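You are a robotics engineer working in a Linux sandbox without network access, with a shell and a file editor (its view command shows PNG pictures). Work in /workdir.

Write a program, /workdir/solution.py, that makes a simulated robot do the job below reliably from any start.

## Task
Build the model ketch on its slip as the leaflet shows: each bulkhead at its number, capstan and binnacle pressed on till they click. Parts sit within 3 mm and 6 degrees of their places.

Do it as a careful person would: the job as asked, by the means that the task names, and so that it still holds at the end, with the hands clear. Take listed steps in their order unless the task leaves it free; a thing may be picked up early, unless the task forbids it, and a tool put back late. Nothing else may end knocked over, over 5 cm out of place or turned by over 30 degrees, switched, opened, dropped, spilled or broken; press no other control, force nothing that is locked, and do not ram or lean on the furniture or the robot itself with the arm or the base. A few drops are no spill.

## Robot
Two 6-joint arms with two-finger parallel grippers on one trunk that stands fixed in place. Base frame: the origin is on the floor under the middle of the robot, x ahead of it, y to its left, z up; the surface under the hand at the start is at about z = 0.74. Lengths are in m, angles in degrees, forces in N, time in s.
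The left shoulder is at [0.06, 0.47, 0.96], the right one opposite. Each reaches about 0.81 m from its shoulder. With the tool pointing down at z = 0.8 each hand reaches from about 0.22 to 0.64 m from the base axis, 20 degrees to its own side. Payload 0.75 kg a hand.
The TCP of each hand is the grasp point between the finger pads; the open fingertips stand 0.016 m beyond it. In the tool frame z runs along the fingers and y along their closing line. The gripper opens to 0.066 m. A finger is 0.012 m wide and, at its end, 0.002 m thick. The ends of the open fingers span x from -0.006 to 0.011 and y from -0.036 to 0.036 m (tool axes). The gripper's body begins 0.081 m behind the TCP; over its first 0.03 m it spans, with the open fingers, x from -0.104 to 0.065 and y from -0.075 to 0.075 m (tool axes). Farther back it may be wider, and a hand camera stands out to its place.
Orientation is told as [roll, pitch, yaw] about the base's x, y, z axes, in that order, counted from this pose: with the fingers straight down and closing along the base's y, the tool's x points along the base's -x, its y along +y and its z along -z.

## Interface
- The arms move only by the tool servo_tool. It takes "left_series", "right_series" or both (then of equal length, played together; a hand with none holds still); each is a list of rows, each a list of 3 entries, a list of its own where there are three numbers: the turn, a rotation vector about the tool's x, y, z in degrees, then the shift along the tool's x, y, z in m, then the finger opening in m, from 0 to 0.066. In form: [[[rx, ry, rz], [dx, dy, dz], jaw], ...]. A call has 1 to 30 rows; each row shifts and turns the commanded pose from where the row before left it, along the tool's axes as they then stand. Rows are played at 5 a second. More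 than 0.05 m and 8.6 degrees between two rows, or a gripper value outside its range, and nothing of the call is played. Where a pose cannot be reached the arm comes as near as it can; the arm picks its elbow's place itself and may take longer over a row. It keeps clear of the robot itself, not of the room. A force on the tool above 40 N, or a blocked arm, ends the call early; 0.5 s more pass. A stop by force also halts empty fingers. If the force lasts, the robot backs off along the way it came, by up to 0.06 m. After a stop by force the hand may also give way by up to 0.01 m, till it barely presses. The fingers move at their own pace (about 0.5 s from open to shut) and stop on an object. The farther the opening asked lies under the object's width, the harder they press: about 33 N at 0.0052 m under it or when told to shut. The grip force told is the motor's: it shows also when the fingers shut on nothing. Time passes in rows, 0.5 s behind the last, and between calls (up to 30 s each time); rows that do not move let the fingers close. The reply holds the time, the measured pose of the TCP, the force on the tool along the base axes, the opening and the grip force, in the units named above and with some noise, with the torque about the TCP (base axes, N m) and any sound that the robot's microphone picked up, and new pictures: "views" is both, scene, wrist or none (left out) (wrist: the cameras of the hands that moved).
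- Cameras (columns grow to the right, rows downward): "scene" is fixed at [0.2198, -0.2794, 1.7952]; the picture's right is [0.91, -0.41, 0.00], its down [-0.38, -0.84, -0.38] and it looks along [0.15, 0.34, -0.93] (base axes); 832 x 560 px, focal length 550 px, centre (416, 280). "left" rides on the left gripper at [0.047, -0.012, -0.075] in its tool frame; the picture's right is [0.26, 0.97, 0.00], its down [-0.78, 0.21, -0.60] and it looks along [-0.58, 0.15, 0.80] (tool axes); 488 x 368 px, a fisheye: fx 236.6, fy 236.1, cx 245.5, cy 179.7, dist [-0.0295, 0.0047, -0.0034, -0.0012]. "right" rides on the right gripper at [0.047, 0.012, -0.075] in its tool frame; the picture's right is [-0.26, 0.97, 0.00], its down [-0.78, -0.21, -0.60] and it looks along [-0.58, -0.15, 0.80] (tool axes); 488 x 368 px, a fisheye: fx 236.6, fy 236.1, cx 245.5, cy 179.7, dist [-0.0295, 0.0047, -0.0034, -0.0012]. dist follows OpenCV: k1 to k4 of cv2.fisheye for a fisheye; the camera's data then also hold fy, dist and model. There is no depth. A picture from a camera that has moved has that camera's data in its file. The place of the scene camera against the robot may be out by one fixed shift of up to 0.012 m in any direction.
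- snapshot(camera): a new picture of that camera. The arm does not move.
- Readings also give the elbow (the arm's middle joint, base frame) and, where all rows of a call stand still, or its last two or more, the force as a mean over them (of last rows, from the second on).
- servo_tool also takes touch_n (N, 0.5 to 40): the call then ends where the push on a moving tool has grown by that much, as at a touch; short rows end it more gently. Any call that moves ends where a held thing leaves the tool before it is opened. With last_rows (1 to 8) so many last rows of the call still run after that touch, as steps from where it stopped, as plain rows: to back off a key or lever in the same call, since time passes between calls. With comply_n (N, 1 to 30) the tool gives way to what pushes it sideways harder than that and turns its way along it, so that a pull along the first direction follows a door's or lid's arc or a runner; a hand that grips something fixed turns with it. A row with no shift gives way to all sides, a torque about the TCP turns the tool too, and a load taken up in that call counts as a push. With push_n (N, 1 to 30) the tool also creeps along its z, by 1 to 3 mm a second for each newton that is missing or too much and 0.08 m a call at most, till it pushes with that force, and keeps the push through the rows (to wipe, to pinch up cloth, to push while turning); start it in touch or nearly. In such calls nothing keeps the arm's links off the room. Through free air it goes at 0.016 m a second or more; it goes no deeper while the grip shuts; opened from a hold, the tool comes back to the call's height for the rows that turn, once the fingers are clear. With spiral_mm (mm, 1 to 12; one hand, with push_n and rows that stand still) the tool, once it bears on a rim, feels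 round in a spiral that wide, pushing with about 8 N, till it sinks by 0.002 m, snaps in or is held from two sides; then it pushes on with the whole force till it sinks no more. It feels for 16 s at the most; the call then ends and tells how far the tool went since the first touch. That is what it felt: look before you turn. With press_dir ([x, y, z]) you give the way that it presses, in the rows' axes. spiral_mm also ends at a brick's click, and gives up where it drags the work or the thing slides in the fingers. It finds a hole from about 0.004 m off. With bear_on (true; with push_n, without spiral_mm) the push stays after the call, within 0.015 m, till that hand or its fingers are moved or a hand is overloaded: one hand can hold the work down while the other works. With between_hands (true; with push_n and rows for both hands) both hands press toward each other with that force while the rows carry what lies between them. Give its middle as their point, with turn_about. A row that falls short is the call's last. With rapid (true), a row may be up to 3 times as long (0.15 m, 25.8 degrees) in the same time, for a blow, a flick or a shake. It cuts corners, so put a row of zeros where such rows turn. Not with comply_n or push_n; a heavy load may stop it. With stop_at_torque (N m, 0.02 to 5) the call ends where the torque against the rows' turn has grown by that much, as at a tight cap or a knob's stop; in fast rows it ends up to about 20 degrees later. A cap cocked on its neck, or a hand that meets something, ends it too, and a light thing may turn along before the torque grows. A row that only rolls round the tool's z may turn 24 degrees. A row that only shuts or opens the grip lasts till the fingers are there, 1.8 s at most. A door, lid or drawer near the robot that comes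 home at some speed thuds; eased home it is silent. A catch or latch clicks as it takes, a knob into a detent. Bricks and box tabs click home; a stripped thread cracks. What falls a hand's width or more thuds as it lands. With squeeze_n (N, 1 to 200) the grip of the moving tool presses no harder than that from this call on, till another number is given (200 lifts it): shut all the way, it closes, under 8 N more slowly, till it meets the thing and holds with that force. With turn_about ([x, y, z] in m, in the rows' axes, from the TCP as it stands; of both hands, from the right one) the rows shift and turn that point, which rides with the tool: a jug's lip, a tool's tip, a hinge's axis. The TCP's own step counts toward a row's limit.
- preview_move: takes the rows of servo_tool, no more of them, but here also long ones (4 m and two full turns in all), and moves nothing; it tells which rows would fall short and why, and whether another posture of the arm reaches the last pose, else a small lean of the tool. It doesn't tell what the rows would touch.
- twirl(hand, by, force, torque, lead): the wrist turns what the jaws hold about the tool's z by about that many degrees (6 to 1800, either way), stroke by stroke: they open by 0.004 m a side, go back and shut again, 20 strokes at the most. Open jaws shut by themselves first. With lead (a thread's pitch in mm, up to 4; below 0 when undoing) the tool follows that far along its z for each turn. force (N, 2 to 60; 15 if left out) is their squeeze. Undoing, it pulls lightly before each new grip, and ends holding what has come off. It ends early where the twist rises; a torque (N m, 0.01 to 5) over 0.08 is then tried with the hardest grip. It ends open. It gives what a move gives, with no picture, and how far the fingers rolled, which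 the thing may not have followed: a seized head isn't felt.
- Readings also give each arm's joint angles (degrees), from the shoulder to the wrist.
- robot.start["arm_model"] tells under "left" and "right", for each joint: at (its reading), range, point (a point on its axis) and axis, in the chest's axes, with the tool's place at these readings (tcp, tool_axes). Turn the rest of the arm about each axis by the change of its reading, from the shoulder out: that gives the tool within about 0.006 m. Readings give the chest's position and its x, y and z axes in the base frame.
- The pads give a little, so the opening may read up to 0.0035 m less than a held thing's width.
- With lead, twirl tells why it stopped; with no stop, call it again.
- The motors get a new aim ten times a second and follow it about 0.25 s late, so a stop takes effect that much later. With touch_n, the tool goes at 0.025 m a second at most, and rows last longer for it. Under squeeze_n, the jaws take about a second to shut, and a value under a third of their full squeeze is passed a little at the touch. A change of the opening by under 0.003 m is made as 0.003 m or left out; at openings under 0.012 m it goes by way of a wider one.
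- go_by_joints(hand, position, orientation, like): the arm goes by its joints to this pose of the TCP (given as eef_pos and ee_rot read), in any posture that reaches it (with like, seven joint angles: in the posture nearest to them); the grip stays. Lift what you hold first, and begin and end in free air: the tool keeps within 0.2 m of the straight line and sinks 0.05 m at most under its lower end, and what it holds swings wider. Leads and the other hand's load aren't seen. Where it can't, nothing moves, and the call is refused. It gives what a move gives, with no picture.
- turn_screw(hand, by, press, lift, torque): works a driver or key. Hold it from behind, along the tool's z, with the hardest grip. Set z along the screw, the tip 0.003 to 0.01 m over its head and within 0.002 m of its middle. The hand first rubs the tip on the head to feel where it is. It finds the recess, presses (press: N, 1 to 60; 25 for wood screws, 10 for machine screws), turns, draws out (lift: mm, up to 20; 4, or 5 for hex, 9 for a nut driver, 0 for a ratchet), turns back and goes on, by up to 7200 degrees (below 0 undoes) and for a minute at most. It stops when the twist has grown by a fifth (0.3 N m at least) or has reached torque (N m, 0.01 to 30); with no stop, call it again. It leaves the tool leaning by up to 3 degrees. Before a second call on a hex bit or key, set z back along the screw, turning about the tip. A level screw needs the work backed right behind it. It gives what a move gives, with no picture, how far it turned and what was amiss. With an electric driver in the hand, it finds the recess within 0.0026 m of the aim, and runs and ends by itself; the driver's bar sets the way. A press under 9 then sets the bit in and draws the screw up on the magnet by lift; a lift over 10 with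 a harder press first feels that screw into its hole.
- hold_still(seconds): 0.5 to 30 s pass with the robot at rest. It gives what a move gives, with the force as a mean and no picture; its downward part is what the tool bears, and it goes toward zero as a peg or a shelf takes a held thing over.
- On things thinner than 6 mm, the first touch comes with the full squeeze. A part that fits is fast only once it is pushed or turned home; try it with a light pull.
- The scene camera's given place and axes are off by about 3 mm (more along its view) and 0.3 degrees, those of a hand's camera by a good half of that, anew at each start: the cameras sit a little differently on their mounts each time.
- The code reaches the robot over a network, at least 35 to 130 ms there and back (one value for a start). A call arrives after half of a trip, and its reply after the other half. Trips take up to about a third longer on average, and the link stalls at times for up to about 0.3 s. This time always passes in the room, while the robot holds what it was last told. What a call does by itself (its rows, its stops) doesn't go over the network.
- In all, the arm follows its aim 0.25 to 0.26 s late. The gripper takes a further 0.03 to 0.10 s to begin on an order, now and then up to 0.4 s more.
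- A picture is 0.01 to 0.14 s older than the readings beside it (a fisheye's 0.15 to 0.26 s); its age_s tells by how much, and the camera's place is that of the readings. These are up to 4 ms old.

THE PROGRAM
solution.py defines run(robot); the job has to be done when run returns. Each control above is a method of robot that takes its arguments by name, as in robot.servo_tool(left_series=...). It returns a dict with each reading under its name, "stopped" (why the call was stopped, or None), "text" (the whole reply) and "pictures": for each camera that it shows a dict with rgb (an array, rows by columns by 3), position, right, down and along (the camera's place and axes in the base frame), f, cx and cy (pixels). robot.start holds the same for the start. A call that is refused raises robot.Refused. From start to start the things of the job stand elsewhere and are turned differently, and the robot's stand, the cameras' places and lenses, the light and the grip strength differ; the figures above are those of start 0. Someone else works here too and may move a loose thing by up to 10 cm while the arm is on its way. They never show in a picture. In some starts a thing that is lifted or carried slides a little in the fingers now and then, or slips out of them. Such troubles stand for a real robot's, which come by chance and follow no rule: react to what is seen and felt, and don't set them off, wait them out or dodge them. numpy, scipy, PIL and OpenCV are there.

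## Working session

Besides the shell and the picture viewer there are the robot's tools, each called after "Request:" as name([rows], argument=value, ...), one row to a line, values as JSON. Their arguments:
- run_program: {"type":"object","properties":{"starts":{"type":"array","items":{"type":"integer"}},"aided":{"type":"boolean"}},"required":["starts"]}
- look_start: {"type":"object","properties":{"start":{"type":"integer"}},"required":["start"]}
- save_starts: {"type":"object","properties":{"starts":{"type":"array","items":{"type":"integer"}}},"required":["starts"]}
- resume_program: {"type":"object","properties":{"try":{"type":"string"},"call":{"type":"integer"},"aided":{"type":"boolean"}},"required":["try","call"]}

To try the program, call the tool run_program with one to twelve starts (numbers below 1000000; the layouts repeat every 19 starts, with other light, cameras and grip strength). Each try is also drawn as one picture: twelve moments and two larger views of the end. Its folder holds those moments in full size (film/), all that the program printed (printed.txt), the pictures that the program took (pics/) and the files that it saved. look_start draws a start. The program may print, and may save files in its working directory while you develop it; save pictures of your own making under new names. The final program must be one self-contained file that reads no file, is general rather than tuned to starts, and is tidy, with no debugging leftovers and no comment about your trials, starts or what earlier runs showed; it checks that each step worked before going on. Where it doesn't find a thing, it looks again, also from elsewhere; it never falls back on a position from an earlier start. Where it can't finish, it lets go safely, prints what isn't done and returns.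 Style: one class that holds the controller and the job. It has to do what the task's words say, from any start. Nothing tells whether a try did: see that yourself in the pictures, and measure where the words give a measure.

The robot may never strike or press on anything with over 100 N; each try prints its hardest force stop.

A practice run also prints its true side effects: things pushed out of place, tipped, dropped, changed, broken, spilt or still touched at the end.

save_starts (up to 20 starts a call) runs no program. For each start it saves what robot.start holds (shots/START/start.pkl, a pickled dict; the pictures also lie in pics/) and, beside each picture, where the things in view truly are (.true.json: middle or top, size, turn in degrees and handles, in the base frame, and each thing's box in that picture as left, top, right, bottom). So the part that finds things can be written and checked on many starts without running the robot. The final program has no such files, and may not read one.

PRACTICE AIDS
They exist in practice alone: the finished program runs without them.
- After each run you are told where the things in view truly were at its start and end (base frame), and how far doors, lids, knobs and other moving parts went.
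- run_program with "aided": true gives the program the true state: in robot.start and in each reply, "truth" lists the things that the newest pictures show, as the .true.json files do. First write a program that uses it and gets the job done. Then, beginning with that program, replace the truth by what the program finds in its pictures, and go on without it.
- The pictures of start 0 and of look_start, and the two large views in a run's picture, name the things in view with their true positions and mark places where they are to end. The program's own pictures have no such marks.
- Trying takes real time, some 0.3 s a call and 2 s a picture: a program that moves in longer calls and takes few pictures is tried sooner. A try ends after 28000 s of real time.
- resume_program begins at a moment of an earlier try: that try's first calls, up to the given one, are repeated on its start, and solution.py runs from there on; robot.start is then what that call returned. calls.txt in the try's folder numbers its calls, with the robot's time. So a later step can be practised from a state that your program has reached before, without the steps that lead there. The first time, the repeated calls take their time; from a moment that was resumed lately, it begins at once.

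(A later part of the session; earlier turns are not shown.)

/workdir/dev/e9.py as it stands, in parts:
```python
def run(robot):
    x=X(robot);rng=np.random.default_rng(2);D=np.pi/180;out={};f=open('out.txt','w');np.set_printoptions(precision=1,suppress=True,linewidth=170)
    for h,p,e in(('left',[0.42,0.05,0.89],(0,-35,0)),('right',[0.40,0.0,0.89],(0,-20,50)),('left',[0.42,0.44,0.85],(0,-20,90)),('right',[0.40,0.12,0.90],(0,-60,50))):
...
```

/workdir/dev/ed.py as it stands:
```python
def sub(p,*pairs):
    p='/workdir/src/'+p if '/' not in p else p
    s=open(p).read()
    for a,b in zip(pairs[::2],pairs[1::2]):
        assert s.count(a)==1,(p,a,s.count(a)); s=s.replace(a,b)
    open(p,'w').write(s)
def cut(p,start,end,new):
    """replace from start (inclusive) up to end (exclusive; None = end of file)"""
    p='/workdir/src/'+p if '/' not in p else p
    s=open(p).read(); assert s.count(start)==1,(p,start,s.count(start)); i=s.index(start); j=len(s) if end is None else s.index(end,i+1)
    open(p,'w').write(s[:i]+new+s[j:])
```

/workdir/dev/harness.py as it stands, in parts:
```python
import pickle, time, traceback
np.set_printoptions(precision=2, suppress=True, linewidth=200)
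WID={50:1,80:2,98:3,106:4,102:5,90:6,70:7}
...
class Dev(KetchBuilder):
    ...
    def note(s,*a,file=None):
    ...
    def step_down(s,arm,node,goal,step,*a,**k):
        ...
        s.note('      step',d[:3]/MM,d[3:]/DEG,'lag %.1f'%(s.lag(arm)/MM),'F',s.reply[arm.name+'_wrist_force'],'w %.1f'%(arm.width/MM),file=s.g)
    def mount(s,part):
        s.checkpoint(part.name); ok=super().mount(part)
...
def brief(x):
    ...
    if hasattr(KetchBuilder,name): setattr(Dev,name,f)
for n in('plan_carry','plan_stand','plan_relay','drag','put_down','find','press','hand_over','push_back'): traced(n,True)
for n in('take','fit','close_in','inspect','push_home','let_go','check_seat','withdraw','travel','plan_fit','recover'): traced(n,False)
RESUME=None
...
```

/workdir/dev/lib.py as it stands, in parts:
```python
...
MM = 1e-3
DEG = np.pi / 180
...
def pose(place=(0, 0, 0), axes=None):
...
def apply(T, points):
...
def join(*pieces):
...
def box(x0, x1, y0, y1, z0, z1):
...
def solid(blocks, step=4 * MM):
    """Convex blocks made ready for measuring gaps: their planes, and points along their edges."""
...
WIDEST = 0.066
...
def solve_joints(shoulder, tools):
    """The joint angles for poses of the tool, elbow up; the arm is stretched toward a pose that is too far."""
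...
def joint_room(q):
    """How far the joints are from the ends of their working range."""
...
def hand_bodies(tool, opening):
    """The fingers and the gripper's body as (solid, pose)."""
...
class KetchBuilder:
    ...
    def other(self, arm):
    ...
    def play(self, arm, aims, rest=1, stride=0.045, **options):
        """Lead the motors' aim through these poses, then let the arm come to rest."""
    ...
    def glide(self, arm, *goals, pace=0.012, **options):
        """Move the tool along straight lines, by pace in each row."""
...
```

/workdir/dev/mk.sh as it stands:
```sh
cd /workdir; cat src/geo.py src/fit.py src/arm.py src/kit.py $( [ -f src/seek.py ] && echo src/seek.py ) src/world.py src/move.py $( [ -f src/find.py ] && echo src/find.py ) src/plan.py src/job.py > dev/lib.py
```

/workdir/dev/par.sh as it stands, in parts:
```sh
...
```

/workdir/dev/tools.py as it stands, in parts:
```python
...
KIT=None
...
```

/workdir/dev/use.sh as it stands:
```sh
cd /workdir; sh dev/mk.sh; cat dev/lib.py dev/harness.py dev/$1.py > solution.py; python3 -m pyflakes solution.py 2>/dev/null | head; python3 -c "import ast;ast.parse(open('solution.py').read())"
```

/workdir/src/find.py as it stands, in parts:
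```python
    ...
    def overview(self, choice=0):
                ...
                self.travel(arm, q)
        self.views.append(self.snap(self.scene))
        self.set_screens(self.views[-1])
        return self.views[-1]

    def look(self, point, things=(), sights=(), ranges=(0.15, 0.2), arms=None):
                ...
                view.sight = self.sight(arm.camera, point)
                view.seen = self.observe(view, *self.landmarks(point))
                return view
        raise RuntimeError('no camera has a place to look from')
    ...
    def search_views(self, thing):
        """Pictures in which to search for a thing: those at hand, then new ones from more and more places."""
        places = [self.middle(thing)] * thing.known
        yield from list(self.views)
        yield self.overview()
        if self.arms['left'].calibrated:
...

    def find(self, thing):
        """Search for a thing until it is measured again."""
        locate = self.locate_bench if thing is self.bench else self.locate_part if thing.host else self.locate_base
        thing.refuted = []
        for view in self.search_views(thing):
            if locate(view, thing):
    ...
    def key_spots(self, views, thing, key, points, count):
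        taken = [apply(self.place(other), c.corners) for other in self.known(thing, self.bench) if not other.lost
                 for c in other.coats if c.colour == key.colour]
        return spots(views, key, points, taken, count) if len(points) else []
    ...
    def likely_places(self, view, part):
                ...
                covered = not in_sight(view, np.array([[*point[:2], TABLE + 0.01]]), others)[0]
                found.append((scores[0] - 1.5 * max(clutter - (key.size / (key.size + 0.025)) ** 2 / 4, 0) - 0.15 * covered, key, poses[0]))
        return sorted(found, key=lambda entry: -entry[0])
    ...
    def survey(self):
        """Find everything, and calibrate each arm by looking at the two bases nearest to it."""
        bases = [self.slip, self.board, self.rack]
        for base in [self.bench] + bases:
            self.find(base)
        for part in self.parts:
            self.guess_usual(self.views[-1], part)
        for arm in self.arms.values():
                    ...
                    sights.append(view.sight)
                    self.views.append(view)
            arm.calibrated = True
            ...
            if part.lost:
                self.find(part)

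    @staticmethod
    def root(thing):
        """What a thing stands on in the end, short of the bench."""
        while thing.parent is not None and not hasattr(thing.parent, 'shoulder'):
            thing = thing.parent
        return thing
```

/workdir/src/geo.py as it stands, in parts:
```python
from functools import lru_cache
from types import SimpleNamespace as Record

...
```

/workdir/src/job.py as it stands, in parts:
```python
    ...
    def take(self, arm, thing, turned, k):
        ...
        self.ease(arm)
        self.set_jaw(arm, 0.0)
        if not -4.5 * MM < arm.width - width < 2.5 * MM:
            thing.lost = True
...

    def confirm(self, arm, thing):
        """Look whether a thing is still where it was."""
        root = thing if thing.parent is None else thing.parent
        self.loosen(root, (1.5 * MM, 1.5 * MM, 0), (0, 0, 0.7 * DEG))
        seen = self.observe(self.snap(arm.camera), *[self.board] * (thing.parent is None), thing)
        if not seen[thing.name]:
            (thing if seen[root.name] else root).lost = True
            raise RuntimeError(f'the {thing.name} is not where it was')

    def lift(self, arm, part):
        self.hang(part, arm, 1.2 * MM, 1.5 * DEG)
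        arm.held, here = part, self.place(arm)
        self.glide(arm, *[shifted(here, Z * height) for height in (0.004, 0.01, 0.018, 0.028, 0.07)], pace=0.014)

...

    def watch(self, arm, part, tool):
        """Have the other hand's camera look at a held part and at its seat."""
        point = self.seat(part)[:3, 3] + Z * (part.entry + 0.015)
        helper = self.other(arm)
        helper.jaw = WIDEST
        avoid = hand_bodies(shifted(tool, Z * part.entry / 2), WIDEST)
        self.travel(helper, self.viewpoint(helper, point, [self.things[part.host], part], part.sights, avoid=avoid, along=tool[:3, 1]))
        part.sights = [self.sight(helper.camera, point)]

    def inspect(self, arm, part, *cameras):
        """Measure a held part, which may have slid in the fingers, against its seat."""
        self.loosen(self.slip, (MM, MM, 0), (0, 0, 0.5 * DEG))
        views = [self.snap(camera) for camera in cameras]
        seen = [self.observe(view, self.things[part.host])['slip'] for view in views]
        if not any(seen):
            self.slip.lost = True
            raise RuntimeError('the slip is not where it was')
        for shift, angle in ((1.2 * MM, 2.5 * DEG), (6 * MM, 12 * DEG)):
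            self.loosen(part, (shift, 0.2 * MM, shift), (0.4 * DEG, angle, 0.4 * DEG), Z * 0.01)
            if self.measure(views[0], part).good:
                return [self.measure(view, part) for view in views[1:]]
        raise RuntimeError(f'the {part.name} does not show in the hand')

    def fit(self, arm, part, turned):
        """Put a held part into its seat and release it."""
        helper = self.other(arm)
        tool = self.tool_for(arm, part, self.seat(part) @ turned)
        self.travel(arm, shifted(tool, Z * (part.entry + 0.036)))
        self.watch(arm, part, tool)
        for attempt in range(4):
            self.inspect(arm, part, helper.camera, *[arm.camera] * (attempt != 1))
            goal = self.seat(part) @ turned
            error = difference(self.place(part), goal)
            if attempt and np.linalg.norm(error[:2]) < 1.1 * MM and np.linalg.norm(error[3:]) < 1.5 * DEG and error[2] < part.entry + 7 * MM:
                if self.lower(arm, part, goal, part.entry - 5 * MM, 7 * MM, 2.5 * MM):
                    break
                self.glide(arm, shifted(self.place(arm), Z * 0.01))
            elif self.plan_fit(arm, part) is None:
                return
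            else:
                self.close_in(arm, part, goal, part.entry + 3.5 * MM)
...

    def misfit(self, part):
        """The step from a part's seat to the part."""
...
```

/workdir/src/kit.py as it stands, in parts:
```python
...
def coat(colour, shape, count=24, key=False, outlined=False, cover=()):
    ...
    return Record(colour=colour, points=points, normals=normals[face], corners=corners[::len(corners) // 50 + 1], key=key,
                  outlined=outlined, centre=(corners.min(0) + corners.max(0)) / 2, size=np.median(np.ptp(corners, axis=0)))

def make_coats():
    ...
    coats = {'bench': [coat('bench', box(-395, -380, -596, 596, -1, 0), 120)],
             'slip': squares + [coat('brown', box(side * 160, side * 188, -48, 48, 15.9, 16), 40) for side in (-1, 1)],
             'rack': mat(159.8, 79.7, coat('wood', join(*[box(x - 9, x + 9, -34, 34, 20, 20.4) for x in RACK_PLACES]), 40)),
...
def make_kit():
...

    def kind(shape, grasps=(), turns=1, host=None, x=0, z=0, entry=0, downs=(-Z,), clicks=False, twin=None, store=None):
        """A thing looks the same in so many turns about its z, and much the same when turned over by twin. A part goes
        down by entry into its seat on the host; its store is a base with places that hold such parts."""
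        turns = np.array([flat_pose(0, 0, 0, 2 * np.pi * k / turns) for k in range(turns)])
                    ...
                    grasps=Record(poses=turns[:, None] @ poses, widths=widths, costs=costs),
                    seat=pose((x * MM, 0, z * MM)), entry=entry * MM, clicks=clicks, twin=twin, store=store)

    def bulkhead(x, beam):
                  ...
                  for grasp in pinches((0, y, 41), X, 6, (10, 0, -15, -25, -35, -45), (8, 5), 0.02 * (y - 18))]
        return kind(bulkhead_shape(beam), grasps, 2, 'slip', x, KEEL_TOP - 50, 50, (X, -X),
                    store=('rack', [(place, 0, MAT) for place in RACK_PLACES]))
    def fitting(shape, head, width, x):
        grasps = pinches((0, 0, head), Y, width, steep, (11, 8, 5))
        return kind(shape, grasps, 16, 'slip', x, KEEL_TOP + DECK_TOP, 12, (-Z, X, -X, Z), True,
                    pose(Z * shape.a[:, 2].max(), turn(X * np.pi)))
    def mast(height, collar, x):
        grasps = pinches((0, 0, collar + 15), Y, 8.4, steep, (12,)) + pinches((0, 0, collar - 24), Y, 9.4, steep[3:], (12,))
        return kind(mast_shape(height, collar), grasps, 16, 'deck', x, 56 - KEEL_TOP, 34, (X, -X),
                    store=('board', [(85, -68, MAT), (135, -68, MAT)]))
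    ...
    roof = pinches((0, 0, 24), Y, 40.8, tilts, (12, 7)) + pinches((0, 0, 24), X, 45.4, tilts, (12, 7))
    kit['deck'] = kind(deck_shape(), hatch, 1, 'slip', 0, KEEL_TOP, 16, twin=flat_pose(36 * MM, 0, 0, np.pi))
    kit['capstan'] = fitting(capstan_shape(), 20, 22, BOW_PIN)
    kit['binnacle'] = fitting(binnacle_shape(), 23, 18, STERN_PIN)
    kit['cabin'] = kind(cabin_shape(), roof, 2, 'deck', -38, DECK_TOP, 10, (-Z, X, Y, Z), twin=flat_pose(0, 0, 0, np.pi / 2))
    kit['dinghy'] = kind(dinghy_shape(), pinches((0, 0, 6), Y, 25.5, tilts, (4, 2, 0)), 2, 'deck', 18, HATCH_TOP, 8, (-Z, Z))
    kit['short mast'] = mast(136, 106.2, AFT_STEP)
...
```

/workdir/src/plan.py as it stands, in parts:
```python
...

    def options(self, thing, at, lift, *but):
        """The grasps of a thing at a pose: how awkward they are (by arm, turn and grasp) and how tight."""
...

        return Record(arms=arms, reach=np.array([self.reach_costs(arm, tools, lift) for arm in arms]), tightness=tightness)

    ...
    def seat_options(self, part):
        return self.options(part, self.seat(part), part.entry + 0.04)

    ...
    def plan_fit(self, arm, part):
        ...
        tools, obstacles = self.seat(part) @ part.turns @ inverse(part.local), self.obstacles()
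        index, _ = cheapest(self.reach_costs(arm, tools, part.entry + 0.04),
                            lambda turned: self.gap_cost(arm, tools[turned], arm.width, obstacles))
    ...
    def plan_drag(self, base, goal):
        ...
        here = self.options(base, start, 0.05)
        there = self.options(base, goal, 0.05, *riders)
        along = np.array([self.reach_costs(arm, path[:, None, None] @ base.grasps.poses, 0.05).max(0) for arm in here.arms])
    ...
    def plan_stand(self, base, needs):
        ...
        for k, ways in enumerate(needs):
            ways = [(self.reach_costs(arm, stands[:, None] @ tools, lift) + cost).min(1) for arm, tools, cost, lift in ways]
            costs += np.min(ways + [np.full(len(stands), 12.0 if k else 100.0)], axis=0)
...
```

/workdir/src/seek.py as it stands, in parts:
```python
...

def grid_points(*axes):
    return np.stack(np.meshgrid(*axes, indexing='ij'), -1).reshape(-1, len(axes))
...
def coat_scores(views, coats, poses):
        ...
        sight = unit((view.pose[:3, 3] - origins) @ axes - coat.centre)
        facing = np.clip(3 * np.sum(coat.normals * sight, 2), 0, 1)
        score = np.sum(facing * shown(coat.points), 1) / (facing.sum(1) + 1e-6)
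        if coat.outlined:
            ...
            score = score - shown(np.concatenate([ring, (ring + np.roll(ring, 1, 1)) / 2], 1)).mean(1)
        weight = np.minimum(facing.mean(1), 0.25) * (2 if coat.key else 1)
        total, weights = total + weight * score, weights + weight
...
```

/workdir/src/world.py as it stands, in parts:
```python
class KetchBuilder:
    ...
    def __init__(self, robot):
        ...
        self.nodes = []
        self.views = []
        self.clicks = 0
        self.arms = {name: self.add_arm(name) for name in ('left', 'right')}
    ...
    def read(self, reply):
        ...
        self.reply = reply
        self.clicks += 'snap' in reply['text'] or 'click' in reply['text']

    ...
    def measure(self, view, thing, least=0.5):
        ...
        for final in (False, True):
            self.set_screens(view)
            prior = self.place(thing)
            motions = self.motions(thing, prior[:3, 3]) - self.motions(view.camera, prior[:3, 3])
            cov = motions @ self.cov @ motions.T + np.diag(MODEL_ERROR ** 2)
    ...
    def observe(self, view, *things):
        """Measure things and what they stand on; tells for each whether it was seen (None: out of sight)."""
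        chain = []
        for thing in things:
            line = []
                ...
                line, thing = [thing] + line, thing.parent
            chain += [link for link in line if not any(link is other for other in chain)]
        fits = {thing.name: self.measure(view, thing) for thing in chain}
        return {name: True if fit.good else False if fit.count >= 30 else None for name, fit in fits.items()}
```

View /workdir/v/a.png

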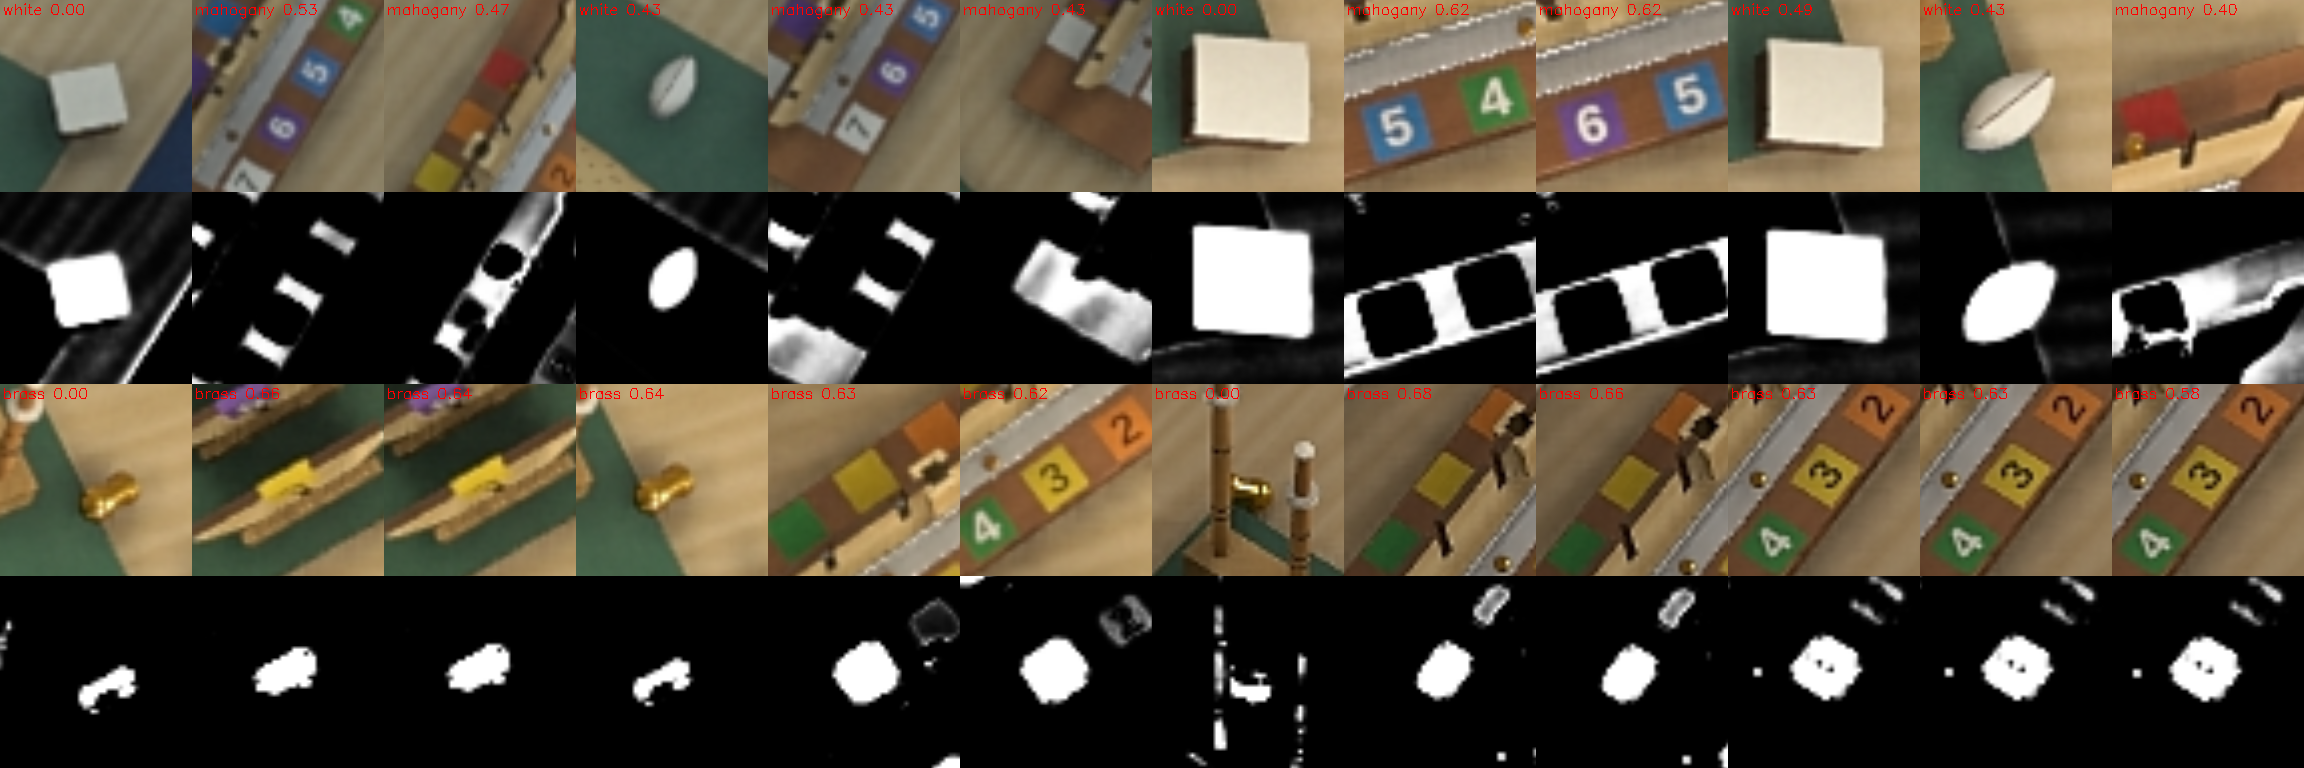

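```bash
cd /workdir && python3 - <<'E'
import sys; sys.path[:0]=['dev']
from ed import *
sub('find.py',"if c.colour == key.colour]","if alike(c.colour, key.colour)]","- 0.15 * covered","- 0.3 * covered")
sub('seek.py',"def grid_points(",'''def alike(first, second):
    """Whether two colours of the palette overlap."""
    return all(a[0] < b[1] and b[0] < a[1] for a, b in zip(PALETTE[first], PALETTE[second]))


def grid_points(''',
"        facing = np.clip(3 * np.sum(coat.normals * sight, 2), 0, 1)\n","        slant = np.maximum(np.sum(coat.normals * sight, 2), 0)\n        facing = np.minimum(3 * slant, 1)\n",
"weight = np.minimum(facing.mean(1), 0.25) * (2 if coat.key else 1)","weight = np.sqrt(slant.mean(1) * coat.area) * (2 if coat.key else 1)")
sub('kit.py',"[coat('brown', box(side * 160, side * 188, -48, 48, 15.9, 16), 40) for side in (-1, 1)]","[coat('brown', join(box(-188, -160, -50, 50, 15.9, 16), box(160, 188, -50, 50, 15.9, 16)), 80)]",
"outlined=outlined, centre=","outlined=outlined, area=area.sum() / 2, centre=")
E
sh dev/mk.sh; sh dev/par.sh dev/t1.py 1 2 3 5 6 8 10 11 13 14 16 19
cat > dev/t2.py <<'E'
import sys; sys.path[:0]=['/workdir/dev']
from tools import *
import tools
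np.set_printoptions(precision=1)
for name in sys.argv[1:]:
  out=[];bad=[]
  for s in (1,2,3,5,6,8,10,11,13,14,16,19):
    A=load(16,s); th=Record(**tools.KIT[name]); key=th.coats[0]
    for tn in (name,{'cabin':'dinghy','dinghy':'cabin','capstan':'binnacle','binnacle':'capstan'}[name]):
        V=[v for v in A if getattr(v,'target','')==tn]; t=V[0].truth[tn]; t0=time.time()
        c=np.array(t['centre'])+[.006,-.005,0]; g=np.arange(-.024,.025,.003)
        P=spots(V,key,grid_points(g,g,np.arange(.746,.79,.003))+c*(1,1,0),[],1)
        if not P: continue
        others=[(tools.KIT[n]['shape'],V[0].poses[n]) for n in('board','deck','short mast','tall mast')]
        f=any_attitude(V,th,key,P[0],others); e=apply(f.pose,th.solid.centre)-t['centre']
        if tn==name: out.append('%d:%.0f/%.0f %.0fmm %.0f/%s'%(s,f.share*100,f.score*100,np.linalg.norm(e)/MM,np.arccos(f.pose[2,2])/DEG,t.get('tilt')))
        else: bad.append('%.0f/%.0f'%(f.share*100,f.score*100))
  print(name,' | '.join(out),'\n  wrong:',*bad)
E
sh dev/par.sh dev/t2.py capstan cabin binnacle dinghy
```

```text
1 bench [-15.  -6.]|slip 7mm 0d|boar 10mm 0d|rack 9mm 1d|kkkkkkkk----kk|cap#0 76/39|bin#0 68/6|cab#0 76/48|din#0 83/27 7+1s
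2 bench [-5.  4.]|slip 5mm 0d|boar 6mm 0d|rack 5mm 1d|kkkkkkkk----kk|cap#0 79/41|bin#0 84/0|cab#0 67/42|din#0 67/32 6+2s
3 bench [ -3. -12.]|slip 3mm 0d|boar 9mm 0d|rack 2mm 0d|kkkkkkkk----kk|cap#0 75/38|bin#0 71/0|cab#1 43/49|din#0 86/24 6+1s
5 bench [-2. -3.]|slip 3mm 0d|boar 2mm 0d|rack 10mm 1d|kkkkkkkk----kk|cap#0 76/42|bin#0 83/0|cab#0 65/49|din#0 91/33 7+1s
6 bench [2. 8.]|slip 3mm 0d|boar 8mm 0d|rack 4mm 1d|kkkkkkkk----kk|cap#0 85/34|bin#0 49/0|cab#0 84/42|din#0 75/30 6+1s
8 bench [0. 0.]|slip 1mm 0d|boar 5mm 0d|rack 4mm 1d|kkkkkkkk----kk|cap#0 79/48|bin#0 79/0|cab#0 82/51|din#0 90/32 7+1s
10 bench [-8. 18.]|slip 2mm 0d|boar 3mm 0d|rack 7mm 1d|kkkkkkkk----kk|cap#0 88/39|bin#0 84/0|cab#0 62/49|din#0 86/30 8+2s
11 bench [-2.  5.]|slip 5mm 0d|boar 9mm 0d|rack 3mm 0d|kkkkkkkk----kk|cap#0 60/55|bin#0 75/12|cab#0 57/45|din#0 85/26 7+2s
13 bench [ 13. -33.]|slip 10mm 0d|boar 9mm 0d|rack 14mm 1d|kkkkkkkk----kk|cap#0 82/43|bin#0 64/0|cab#0 76/52|din#0 92/29 7+2s
14 bench [3. 9.]|slip 2mm 0d|boar 9mm 0d|rack 5mm 0d|kkkkkkkk----kk|cap#0 80/37|bin#0 73/0|cab#0 66/54|din#0 91/30 6+2s
16 bench [-12.   4.]|slip 11mm 1d|boar 14mm 0d|rack 11mm 0d|kkkkkkkk----kk|cap#0 73/45|bin#0 75/15|cab#0 71/49|din#0 92/30 6+1s
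19 bench [-6. -7.]|slip 12mm 0d|boar 11mm 0d|!rack 642mm 4d|-------k----kk|cap#0 80/47|bin#0 69/49|cab#0 86/21|din#0 40/21 6+1s
capstan 1:56/78 3mm 1/0 | 2:76/70 2mm 91/90 | 3:76/83 2mm 0/0 | 5:85/70 2mm 90/90 | 6:74/75 3mm 1/0 | 8:76/72 2mm 90/90 | 10:79/78 3mm 0/0 | 11:87/70 3mm 90/90 | 13:75/75 2mm 1/0 | 14:79/66 6mm 89/90 | 16:81/63 2mm 89/90 | 19:62/80 3mm 3/0 
  wrong: 29/9 43/4 25/14 30/9 35/3 34/12 32/1 31/41 32/8 18/16
cabin 1:65/81 3mm 1/0 | 2:78/81 1mm 4/0 | 3:81/80 2mm 1/0 | 5:77/81 2mm 12/12 | 6:55/75 2mm 13/14 | 8:54/81 4mm 21/18 | 10:75/72 1mm 1/0 | 11:74/87 1mm 16/15 | 13:74/89 1mm 14/14 | 14:75/73 5mm 13/12 | 16:81/79 3mm 1/0 | 19:73/58 3mm 10/11 
  wrong: 37/38 29/38 32/36 31/32 26/34 33/25 48/27 39/24 25/39 48/30 32/25 47/34
binnacle 1:66/80 5mm 125/125 | 2:73/84 1mm 90/90 | 3:81/79 2mm 88/88 | 5:78/91 1mm 130/126 | 6:79/84 4mm 126/126 | 8:72/89 4mm 124/112 | 10:69/70 3mm 89/90 | 11:66/78 2mm 88/88 | 13:66/85 2mm 66/65 | 14:64/73 7mm 92/90 | 16:78/72 3mm 90/90 | 19:62/80 3mm 1/0 
  wrong: 28/29 46/70 25/24 71/77 46/69
dinghy 1:78/77 4mm 29/0 | 2:92/83 3mm 22/23 | 3:96/87 2mm 1/0 | 5:95/84 3mm 1/0 | 6:92/90 4mm 20/20 | 8:77/91 3mm 3/0 | 10:85/85 3mm 3/0 | 11:90/69 3mm 0/0 | 13:91/83 2mm 1/0 | 14:96/90 6mm 0/0 | 16:95/82 3mm 1/0 | 19:77/64 4mm 25/25 
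  wrong: 56/66 64/66 39/58 45/65 35/44 49/43 40/73 45/59 40/50 63/63 40/70 38/45
```

```bash
cd /workdir && python3 - <<'E'
import sys; sys.path[:0]=['dev']
from ed import *
sub('world.py',"        self.views = []\n","")
sub('find.py',"""        self.views.append(self.snap(self.scene))
        self.set_screens(self.views[-1])
        return self.views[-1]
""","""        view = self.snap(self.scene)
        self.set_screens(view)
        return view
""",
'''"""Pictures in which to search for a thing: those at hand, then new ones from more and more places."""''','''"""Pictures in which to search for a thing, from more and more places."""''',
"        yield from list(self.views)\n","",
'''    def find(self, thing):
        """Search for a thing until it is measured again."""''','''    def find(self, thing, views=()):
        """Search for a thing until it is measured again, first in the pictures at hand."""''',
"for view in self.search_views(thing):","for view in chain(views, self.search_views(thing)):",
"""        bases = [self.slip, self.board, self.rack]
        for base in [self.bench] + bases:
            self.find(base)
""","""        bases, views = [self.slip, self.board, self.rack], [self.overview()]
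        for base in [self.bench] + bases:
            self.find(base, views)
""","self.guess_usual(self.views[-1], part)","self.guess_usual(views[0], part)","self.views.append(view)","views.append(view)",
"                self.find(part)\n","                self.find(part, views)\n",
"                view.seen = self.observe(view, *self.landmarks(point))\n","                self.set_screens(view)\n                self.observe(view, *self.landmarks(point))\n")
sub('geo.py',"from types import","from itertools import chain\nfrom types import")
sub('world.py',"        chain = []\n","        links = []\n","chain += [link for link in line if not any(link is other for other in chain)]","links += [link for link in line if not any(link is other for other in links)]","for thing in chain}","for thing in links}")
sub('kit.py',"x=0, z=0, entry=0, downs=(-Z,),","x=0, z=0, entry=(0, 0), downs=(-Z,),",
"""A part goes
        down by entry into its seat on the host; its store is a base with places that hold such parts.""","""A part has its
        seat on a host; entry tells how high over the seat it is still clear of it, and how high it is already caught.
        Its store is a base with places that hold such parts.""",
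"entry=entry * MM, clicks=clicks,","entry=entry[0] * MM, caught=entry[1] * MM, clicks=clicks,\n                   ",
"KEEL_TOP - 50, 50,","KEEL_TOP - 50, (50, 19),","KEEL_TOP + DECK_TOP, 12,","KEEL_TOP + DECK_TOP, (12, 6),","56 - KEEL_TOP, 34,","56 - KEEL_TOP, (34, 24),",
"0, KEEL_TOP, 16,","0, KEEL_TOP, (16, 10),","-38, DECK_TOP, 10,","-38, DECK_TOP, (10, 4.5),","18, HATCH_TOP, 8,","18, HATCH_TOP, (8, 3),")
cut('plan.py',"    @staticmethod\n    def reach_costs","    @staticmethod\n    def gap_cost",'''    @staticmethod
    def reach_costs(arm, tools, lift, fine=False):
        """How awkward poses of the tool are for the arm, there and lifted; fine work wants a well bent elbow."""
        lifted = tools.copy()
        lifted[..., 2, 3] += lift
        q = solve_joints(arm.shoulder, np.array([tools, lifted])) - arm.errors.sum(0)
        room = joint_room(q).min(0)
        return np.where(room > 0, 2.5 * np.exp(-np.abs(room) / (10 * DEG)) + fine * np.exp(3 - q[0, ..., 2] / (15 * DEG)), np.inf)

''')
sub('plan.py',"def options(self, thing, at, lift, *but):","def options(self, thing, at, lift, but=(), fine=False):","self.reach_costs(arm, tools, lift) for arm in arms]","self.reach_costs(arm, tools, lift, fine) for arm in arms]",
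"self.seat(part), part.entry + 0.04)","self.seat(part), part.entry + 0.04, fine=True)","self.reach_costs(arm, tools, part.entry + 0.04),","self.reach_costs(arm, tools, part.entry + 0.04, True),",
"self.options(base, goal, 0.05, *riders)","self.options(base, goal, 0.05, riders)","@ tools, lift) + cost).min(1) for arm, tools, cost, lift in ways]","@ tools, lift, base is self.slip) + cost).min(1)\n                    for arm, tools, cost, lift in ways]")
cut('job.py',"    def confirm(","    def lift(",'''    def confirm(self, arm, thing):
        """Look whether a thing is still where it was."""
        root, view = self.root(thing), self.snap(arm.camera)
        self.observe(view, *[self.board] * (root.host is not None))
        for shift, angle in ((1.5 * MM, 0.7 * DEG), (8 * MM, 5 * DEG)):
            self.loosen(root, (shift, shift, 0), (0, 0, angle))
            if self.shows(view, thing) is not False:
                return
        (thing if root is thing or self.shows(view, root) else root).lost = True
        raise RuntimeError(f'the {thing.name} is not where it was')

''')
sub('job.py',"        self.set_jaw(arm, 0.0)\n","        thing.touched = True\n        self.set_jaw(arm, 0.0)\n")
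cut('job.py',"    def watch(","    def misfit(",'''    def watch(self, arm, part, tool):
        """Have the other hand's camera look at a held part and at its seat, from another side than the last time."""
        point = self.seat(part)[:3, 3] + Z * (part.entry + 0.015)
        helper, things = self.other(arm), [self.things[part.host], part]
        avoid = hand_bodies(shifted(tool, Z * part.entry / 2), WIDEST)
        for sights, ranges in ((part.sights, (0.13, 0.18, 0.25)), ((), (0.13, 0.18, 0.25, 0.32, 0.4))):
            q = self.viewpoint(helper, point, things, sights, ranges, avoid, tool[:3, 1])
            if q is not None:
                helper.jaw = WIDEST
                self.travel(helper, q)
                part.sights = [self.sight(helper.camera, point)]
                return

    def see_hull(self, *cameras):
        """Take pictures and measure the hull in them; the slip may have been pushed."""
        views, hull = [self.snap(camera) for camera in cameras], [self.slip] + [self.deck] * (self.deck.parent is self.slip)
        for shift, angle in ((MM, 0.5 * DEG), (8 * MM, 4 * DEG)):
            self.loosen(self.slip, (shift, shift, 0), (0, 0, angle))
            if any([any(self.observe(view, *hull).values()) for view in views]):
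                return views
        self.slip.lost = True
        raise RuntimeError('the slip is not where it was')

    def inspect(self, arm, part):
        """Measure a held part, which may have slid in the fingers, against its seat."""
        views = self.see_hull(self.other(arm).camera, arm.camera)
        self.loosen(part, (1.2 * MM, 0.2 * MM, 1.2 * MM), (0.4 * DEG, 2.5 * DEG, 0.4 * DEG), Z * 0.01)
        fits = [self.measure(view, part) for view in views]
        if any(fit.good for fit in fits) and all(fit.good or fit.count < 20 for fit in fits):
            return
        tool = self.place(arm)
        fit = any_slide(views, part, tool, part.local, self.shapes(part))
        self.put(part, arm, inverse(tool) @ fit.pose if fit.share > 0.45 else part.local, 1.5 * MM, 2.5 * DEG)
        if fit.share <= 0.45 or not any([self.measure(view, part).good for view in views]):
            raise RuntimeError(f'the {part.name} does not show in the hand')

    def fit(self, arm, part, turned):
        """Put a held part into its seat and release it."""
        tool = self.tool_for(arm, part, self.seat(part) @ turned)
        self.travel(arm, shifted(tool, Z * (part.entry + 0.036)))
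        self.watch(arm, part, tool)
        for attempt in range(5):
            self.inspect(arm, part)
            goal = shifted(self.seat(part) @ turned, aim_off(part.tries))
            error = difference(self.place(part), goal)
            if np.linalg.norm(error[:2]) < 1.3 * MM and np.linalg.norm(error[3:]) < 1.5 * DEG and error[2] < part.entry + 7 * MM:
                if self.feel_in(arm, part, goal):
                    break
                part.tries += 1
                self.glide(arm, shifted(self.place(arm), Z * (part.entry + 0.012 - self.height(part, goal))))
            elif self.plan_fit(arm, part) is None:
                return
            elif attempt < 4:
                self.close_in(arm, part, goal, part.entry + 3.5 * MM)
        else:
            raise RuntimeError(f'the {part.name} did not go in')
        self.lower(arm, part, goal, 6 * MM, 10 * MM, 8 * MM, 0)
        self.push_home(arm, part, goal)
        self.let_go(arm, self.things[part.host])
        self.check_seat(part, turned, self.other(arm).camera, arm.camera)

    def feel_in(self, arm, part, goal):
        """Lower a part until its seat has caught it; where it lands on a rim, rub it round lightly."""
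        self.lower(arm, part, goal, part.caught + 0.012, 5.5 * MM, 5 * MM)
        for radius in (2.5 * MM, 4 * MM, None):
            if self.lower(arm, part, goal, part.caught, 5.5 * MM, 2.5 * MM):
                return True
            if radius:
                self.play(arm, [shifted(arm.aim, (x, y, 0)) for x, y in circle(0, 0, radius, 8)] + [arm.aim])
        return False

    def push_home(self, arm, part, goal):
        """Push a held part down to the goal; one that has to click is pushed until it does."""
        while self.lag(arm) < (0.034 if part.clicks else 0.009) and self.height(part, goal) > -6 * MM:
            if part.clicks and self.clicked:
                break
            self.step_down(arm, part, goal, 4 * MM, 0)
        part.clicked = self.clicked

    def check_seat(self, part, turned, *cameras):
        """Measure a released part; it may have sunk home or stayed as it was."""
        host, released, views = self.things[part.host], part.local, self.see_hull(*cameras)
        rise = max(released[2, 3] - part.seat[2, 3], 0) / 2
        guesses = ((shifted(part.seat @ turned, Z * rise), (0.6 * MM, 0.6 * MM, rise + 1.5 * MM), DEG), (released, 5 * MM, 8 * DEG))
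        for local, shift, angle in guesses:
            self.put(part, host, local, shift, angle)
            if any([self.measure(view, part).good for view in views]):
                return
        part.lost = True

''')
sub('job.py',"        arm.held, here = part, self.place(arm)\n","        arm.held, here, self.clicked = part, self.place(arm), False\n")
sub('world.py',"self.clicks = 0","self.clicked = False","self.clicks += 'snap'","self.clicked |= 'snap'")
open('src/seek.py','a').write('''

def any_slide(views, thing, tool, grip, others):
    """Fit a held thing that may have slid and swung between the fingers."""
    steps = grid_points(*[np.arange(-9, 10, 3) * MM] * 2, np.arange(-48, 49, 6) * DEG)
    poses = np.array([tool @ pose((x, 0, z + 0.01), turn(Y * angle)) @ pose(-Z * 0.01) @ grip for x, z, angle in steps])
    scores = coat_scores(views, thing.coats, poses) - np.sum((steps * (20, 20, 0.3)) ** 2, 1)
    poses = poses[np.argsort(-scores)[:200]]
    poses = poses[distinct(thing, poses, 4 * MM, 8 * DEG)[:24]]
    return recognise(views, thing, np.r_[poses, [tool @ grip]], play_of(2 * MM, 5 * DEG), others)


def aim_off(tries):
    """Where to aim beside the measured seat after so many tries that landed on its rim."""
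    return (tries > 1) * 0.9 * MM * np.array([np.cos(2.4 * tries), np.sin(2.4 * tries), 0])
''')
s=open('dev/harness.py').read()
s=s.replace("""    def mount(s,part):""","""    def true_err(s,thing):
        t=s.robot.T.get(thing.name)
        return '' if t is None else ((s.middle(thing)-t['centre'])/MM).round(1)
    def find(s,thing,*a):
        t=time.process_time(); super().find(thing,*a); s.note('found',thing.name,brief(s.place(thing)),s.true_err(thing),'%.0fs'%(time.process_time()-t))
    def feel_in(s,arm,part,goal):
        n=s.robot.n; r=super().feel_in(arm,part,goal); d=difference(s.place(part),goal); s.note('feel',r,s.robot.n-n,d[:3]/MM,'q3 %.0f'%(arm.q[2]/DEG)); return r
    def mount(s,part):""").replace("'put_down','find',","'put_down','examine','verify',").replace("'fit','close_in'","'fit','look','overview','close_in'")
s=s.replace("np.set_printoptions(precision=2,","np.set_printoptions(precision=1,")
open('dev/harness.py','w').write(s)
E
cat > dev/m5.py <<'E'
def main(d):
    if not RESUME:
        d.survey(); d.note('SURVEY sim %.0f'%d.reply['time_s'],[a.errors[0]/DEG for a in d.arms.values()])
    else: d.read(d.robot.start)
    for p in d.parts:
        if (p.lost or not d.seated(p)) and not d.mount(p): break
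    for a in d.arms.values(): d.rest(a)
E
sh dev/use.sh m5
```

```text
(no output)
```

Request:
run_program(starts=[0,1,3,7], aided=true)

```text
start 0: the program ran to its end; ended at 1036 s after 679 calls; force stops 0; side effects: none; picture: runs/021_start0/film.png
truly, at the start (base frame, m): keel building slip middle [0.552, 0.097, 0.791], turned -87.0 degrees; bulkhead middle [0.426, 0.439, 0.773], turned -2.0 degrees; bulkhead middle [0.558, 0.435, 0.773], turned -2.0 degrees; bulkhead middle [0.338, 0.442, 0.773], turned -2.0 degrees; bulkhead middle [0.602, 0.433, 0.773], turned -2.0 degrees; bulkhead middle [0.47, 0.438, 0.773], turned -2.0 degrees; bulkhead middle [0.382, 0.44, 0.773], turned -2.0 degrees; bulkhead middle [0.514, 0.436, 0.773], turned -2.0 degrees; ship deck middle [0.453, -0.192, 0.76], turned 0.0 degrees; ship cabin middle [0.274, -0.288, 0.758], turned -47.0 degrees; dinghy middle [0.629, -0.266, 0.753], turned -90.0 degrees; short mast middle [0.54, -0.308, 0.816], turned -90.0 degrees; tall mast middle [0.59, -0.308, 0.841], turned -90.0 degrees; capstan middle [0.437, -0.324, 0.761], turned -90.0 degrees; binnacle middle [0.485, -0.292, 0.764], turned -90.0 degrees; bulkhead board middle [0.47, 0.438, 0.75], turned -92.0 degrees
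truly, at the end (base frame, m): keel building slip middle [0.373, 0.067, 0.791], turned -61.0 degrees; bulkhead middle [0.43, -0.035, 0.801], turned -61.0 degrees; bulkhead middle [0.409, 0.001, 0.801], turned 119.0 degrees; bulkhead middle [0.389, 0.038, 0.801], turned -58.0 degrees; bulkhead middle [0.369, 0.075, 0.801], turned -58.0 degrees; bulkhead middle [0.348, 0.111, 0.801], turned 118.0 degrees; bulkhead middle [0.328, 0.148, 0.801], turned 119.0 degrees; bulkhead middle [0.308, 0.185, 0.801], turned -61.0 degrees; ship deck middle [0.372, 0.069, 0.838], turned -61.0 degrees; ship cabin middle [0.355, 0.1, 0.843], turned 119.0 degrees; dinghy middle [0.629, -0.266, 0.753], turned -90.0 degrees; short mast middle [0.54, -0.308, 0.816], turned -90.0 degrees; tall mast middle [0.59, -0.308, 0.841], turned -90.0 degrees; capstan middle [0.42, -0.017, 0.843], turned -173.0 degrees; binnacle middle [0.318, 0.167, 0.846], turned -2.0 degrees; bulkhead board middle [0.473, 0.437, 0.75], turned -92.0 degrees

start 1: the program ran to its end; ended at 107 s after 32 calls; force stops 0; side effects: none; picture: runs/021_start1/film.png
truly, at the start (base frame, m): keel building slip middle [0.515, 0.043, 0.791], turned -96.0 degrees; bulkhead middle [0.424, 0.389, 0.773], turned 0.0 degrees; bulkhead middle [0.556, 0.388, 0.773], turned 0.0 degrees; bulkhead middle [0.336, 0.39, 0.773], turned 0.0 degrees; bulkhead middle [0.6, 0.388, 0.773], turned 0.0 degrees; bulkhead middle [0.468, 0.389, 0.773], turned 0.0 degrees; bulkhead middle [0.38, 0.39, 0.773], turned 0.0 degrees; bulkhead middle [0.512, 0.389, 0.773], turned 0.0 degrees; ship deck middle [0.46, -0.234, 0.76], turned 2.0 degrees; ship cabin middle [0.302, -0.358, 0.761], turned -25.0 degrees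; dinghy middle [0.446, -0.352, 0.756], turned 64.0 degrees; short mast middle [0.551, -0.348, 0.816], turned -88.0 degrees; tall mast middle [0.601, -0.346, 0.841], turned -88.0 degrees; capstan middle [0.499, -0.365, 0.761], turned -122.0 degrees; binnacle middle [0.58, -0.397, 0.753], turned -92.0 degrees; ship fittings board middle [0.464, -0.282, 0.755], turned -88.0 degrees
truly, at the end (base frame, m): keel building slip middle [0.515, 0.043, 0.791], turned -96.0 degrees; bulkhead middle [0.424, 0.389, 0.773], turned 0.0 degrees; bulkhead middle [0.556, 0.388, 0.773], turned 0.0 degrees; bulkhead middle [0.336, 0.39, 0.773], turned 0.0 degrees; bulkhead middle [0.6, 0.388, 0.773], turned 0.0 degrees; bulkhead middle [0.468, 0.389, 0.773], turned 0.0 degrees; bulkhead middle [0.38, 0.39, 0.773], turned 0.0 degrees; bulkhead middle [0.512, 0.389, 0.773], turned 0.0 degrees; ship deck middle [0.46, -0.234, 0.76], turned 2.0 degrees; ship cabin middle [0.302, -0.358, 0.761], turned -25.0 degrees; dinghy middle [0.446, -0.352, 0.756], turned 64.0 degrees; short mast middle [0.551, -0.348, 0.816], turned -88.0 degrees; tall mast middle [0.601, -0.346, 0.841], turned -88.0 degrees; capstan middle [0.499, -0.365, 0.761], turned -122.0 degrees; binnacle middle [0.58, -0.397, 0.753], turned -92.0 degrees; ketch leaflet middle [0.71, 0.07, 0.873], turned -90.0 degrees

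start 3: the program ran to its end; ended at 121 s after 38 calls; force stops 0; side effects: none; picture: runs/021_start3/film.png
truly, at the start (base frame, m): keel building slip middle [0.509, 0.045, 0.791], turned -88.0 degrees; bulkhead middle [0.427, 0.404, 0.773], turned -11.0 degrees; bulkhead middle [0.556, 0.379, 0.773], turned -11.0 degrees; bulkhead middle [0.34, 0.421, 0.773], turned -11.0 degrees; bulkhead middle [0.599, 0.37, 0.773], turned -11.0 degrees; bulkhead middle [0.47, 0.396, 0.773], turned -11.0 degrees; bulkhead middle [0.383, 0.413, 0.773], turned -11.0 degrees; bulkhead middle [0.513, 0.387, 0.773], turned -11.0 degrees; ship deck middle [0.457, -0.226, 0.76], turned 1.0 degrees; ship cabin middle [0.298, -0.379, 0.761], turned 43.0 degrees; dinghy middle [0.392, -0.341, 0.756], turned -89.0 degrees; short mast middle [0.545, -0.342, 0.816], turned -89.0 degrees; tall mast middle [0.595, -0.341, 0.841], turned -89.0 degrees; capstan middle [0.462, -0.412, 0.753], turned 167.0 degrees; binnacle middle [0.508, -0.415, 0.749], turned -86.0 degrees; bulkhead board middle [0.47, 0.396, 0.75], turned -101.0 degrees
truly, at the end (base frame, m): keel building slip middle [0.509, 0.045, 0.791], turned -88.0 degrees; bulkhead middle [0.427, 0.404, 0.773], turned -11.0 degrees; bulkhead middle [0.556, 0.379, 0.773], turned -11.0 degrees; bulkhead middle [0.34, 0.421, 0.773], turned -11.0 degrees; bulkhead middle [0.599, 0.37, 0.773], turned -11.0 degrees; bulkhead middle [0.47, 0.396, 0.773], turned -11.0 degrees; bulkhead middle [0.383, 0.413, 0.773], turned -11.0 degrees; bulkhead middle [0.513, 0.387, 0.773], turned -11.0 degrees; ship deck middle [0.457, -0.226, 0.76], turned 1.0 degrees; ship cabin middle [0.298, -0.379, 0.761], turned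 43.0 degrees; dinghy middle [0.454, -0.316, 0.756], turned -87.0 degrees; short mast middle [0.545, -0.342, 0.816], turned -89.0 degrees; tall mast middle [0.595, -0.341, 0.841], turned -89.0 degrees; capstan middle [0.462, -0.412, 0.753], turned 167.0 degrees; binnacle middle [0.508, -0.415, 0.749], turned -86.0 degrees; ship fittings board middle [0.459, -0.274, 0.755], turned -89.0 degrees

start 7: the program ran to its end; ended at 205 s after 64 calls; force stops 0; side effects: none; picture: runs/021_start7/film.png
truly, at the start (base frame, m): keel building slip middle [0.418, 0.085, 0.791], turned -89.0 degrees; bulkhead middle [0.375, 0.441, 0.773], turned 4.0 degrees; bulkhead middle [0.507, 0.45, 0.773], turned 4.0 degrees; bulkhead middle [0.287, 0.434, 0.773], turned 4.0 degrees; bulkhead middle [0.551, 0.453, 0.773], turned 4.0 degrees; bulkhead middle [0.419, 0.444, 0.773], turned 4.0 degrees; bulkhead middle [0.331, 0.437, 0.773], turned 4.0 degrees; bulkhead middle [0.463, 0.447, 0.773], turned 4.0 degrees; ship deck middle [0.408, -0.215, 0.76], turned -3.0 degrees; ship cabin middle [0.248, -0.35, 0.761], turned 36.0 degrees; dinghy middle [0.354, -0.297, 0.756], turned -179.0 degrees; short mast middle [0.488, -0.336, 0.816], turned -93.0 degrees; tall mast middle [0.538, -0.339, 0.841], turned -93.0 degrees; capstan middle [0.402, -0.297, 0.761], turned -93.0 degrees; binnacle middle [0.453, -0.331, 0.757], turned -89.0 degrees; ship fittings board middle [0.407, -0.263, 0.755], turned -93.0 degrees
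truly, at the end (base frame, m): keel building slip middle [0.418, 0.085, 0.791], turned -89.0 degrees; bulkhead middle [0.375, 0.441, 0.773], turned 4.0 degrees; bulkhead middle [0.507, 0.45, 0.773], turned 4.0 degrees; bulkhead middle [0.287, 0.434, 0.773], turned 4.0 degrees; bulkhead middle [0.551, 0.453, 0.773], turned 4.0 degrees; bulkhead middle [0.419, 0.444, 0.773], turned 4.0 degrees; bulkhead middle [0.331, 0.437, 0.773], turned 4.0 degrees; bulkhead middle [0.463, 0.447, 0.773], turned 4.0 degrees; ship deck middle [0.408, -0.215, 0.76], turned -3.0 degrees; ship cabin middle [0.248, -0.35, 0.761], turned 36.0 degrees; dinghy middle [0.354, -0.297, 0.756], turned -179.0 degrees; short mast middle [0.488, -0.336, 0.816], turned -93.0 degrees; tall mast middle [0.538, -0.339, 0.841], turned -93.0 degrees; capstan middle [0.402, -0.297, 0.761], turned -93.0 degrees; binnacle middle [0.453, -0.331, 0.757], turned -89.0 degrees; bulkhead board middle [0.419, 0.444, 0.75], turned -86.0 degrees
```

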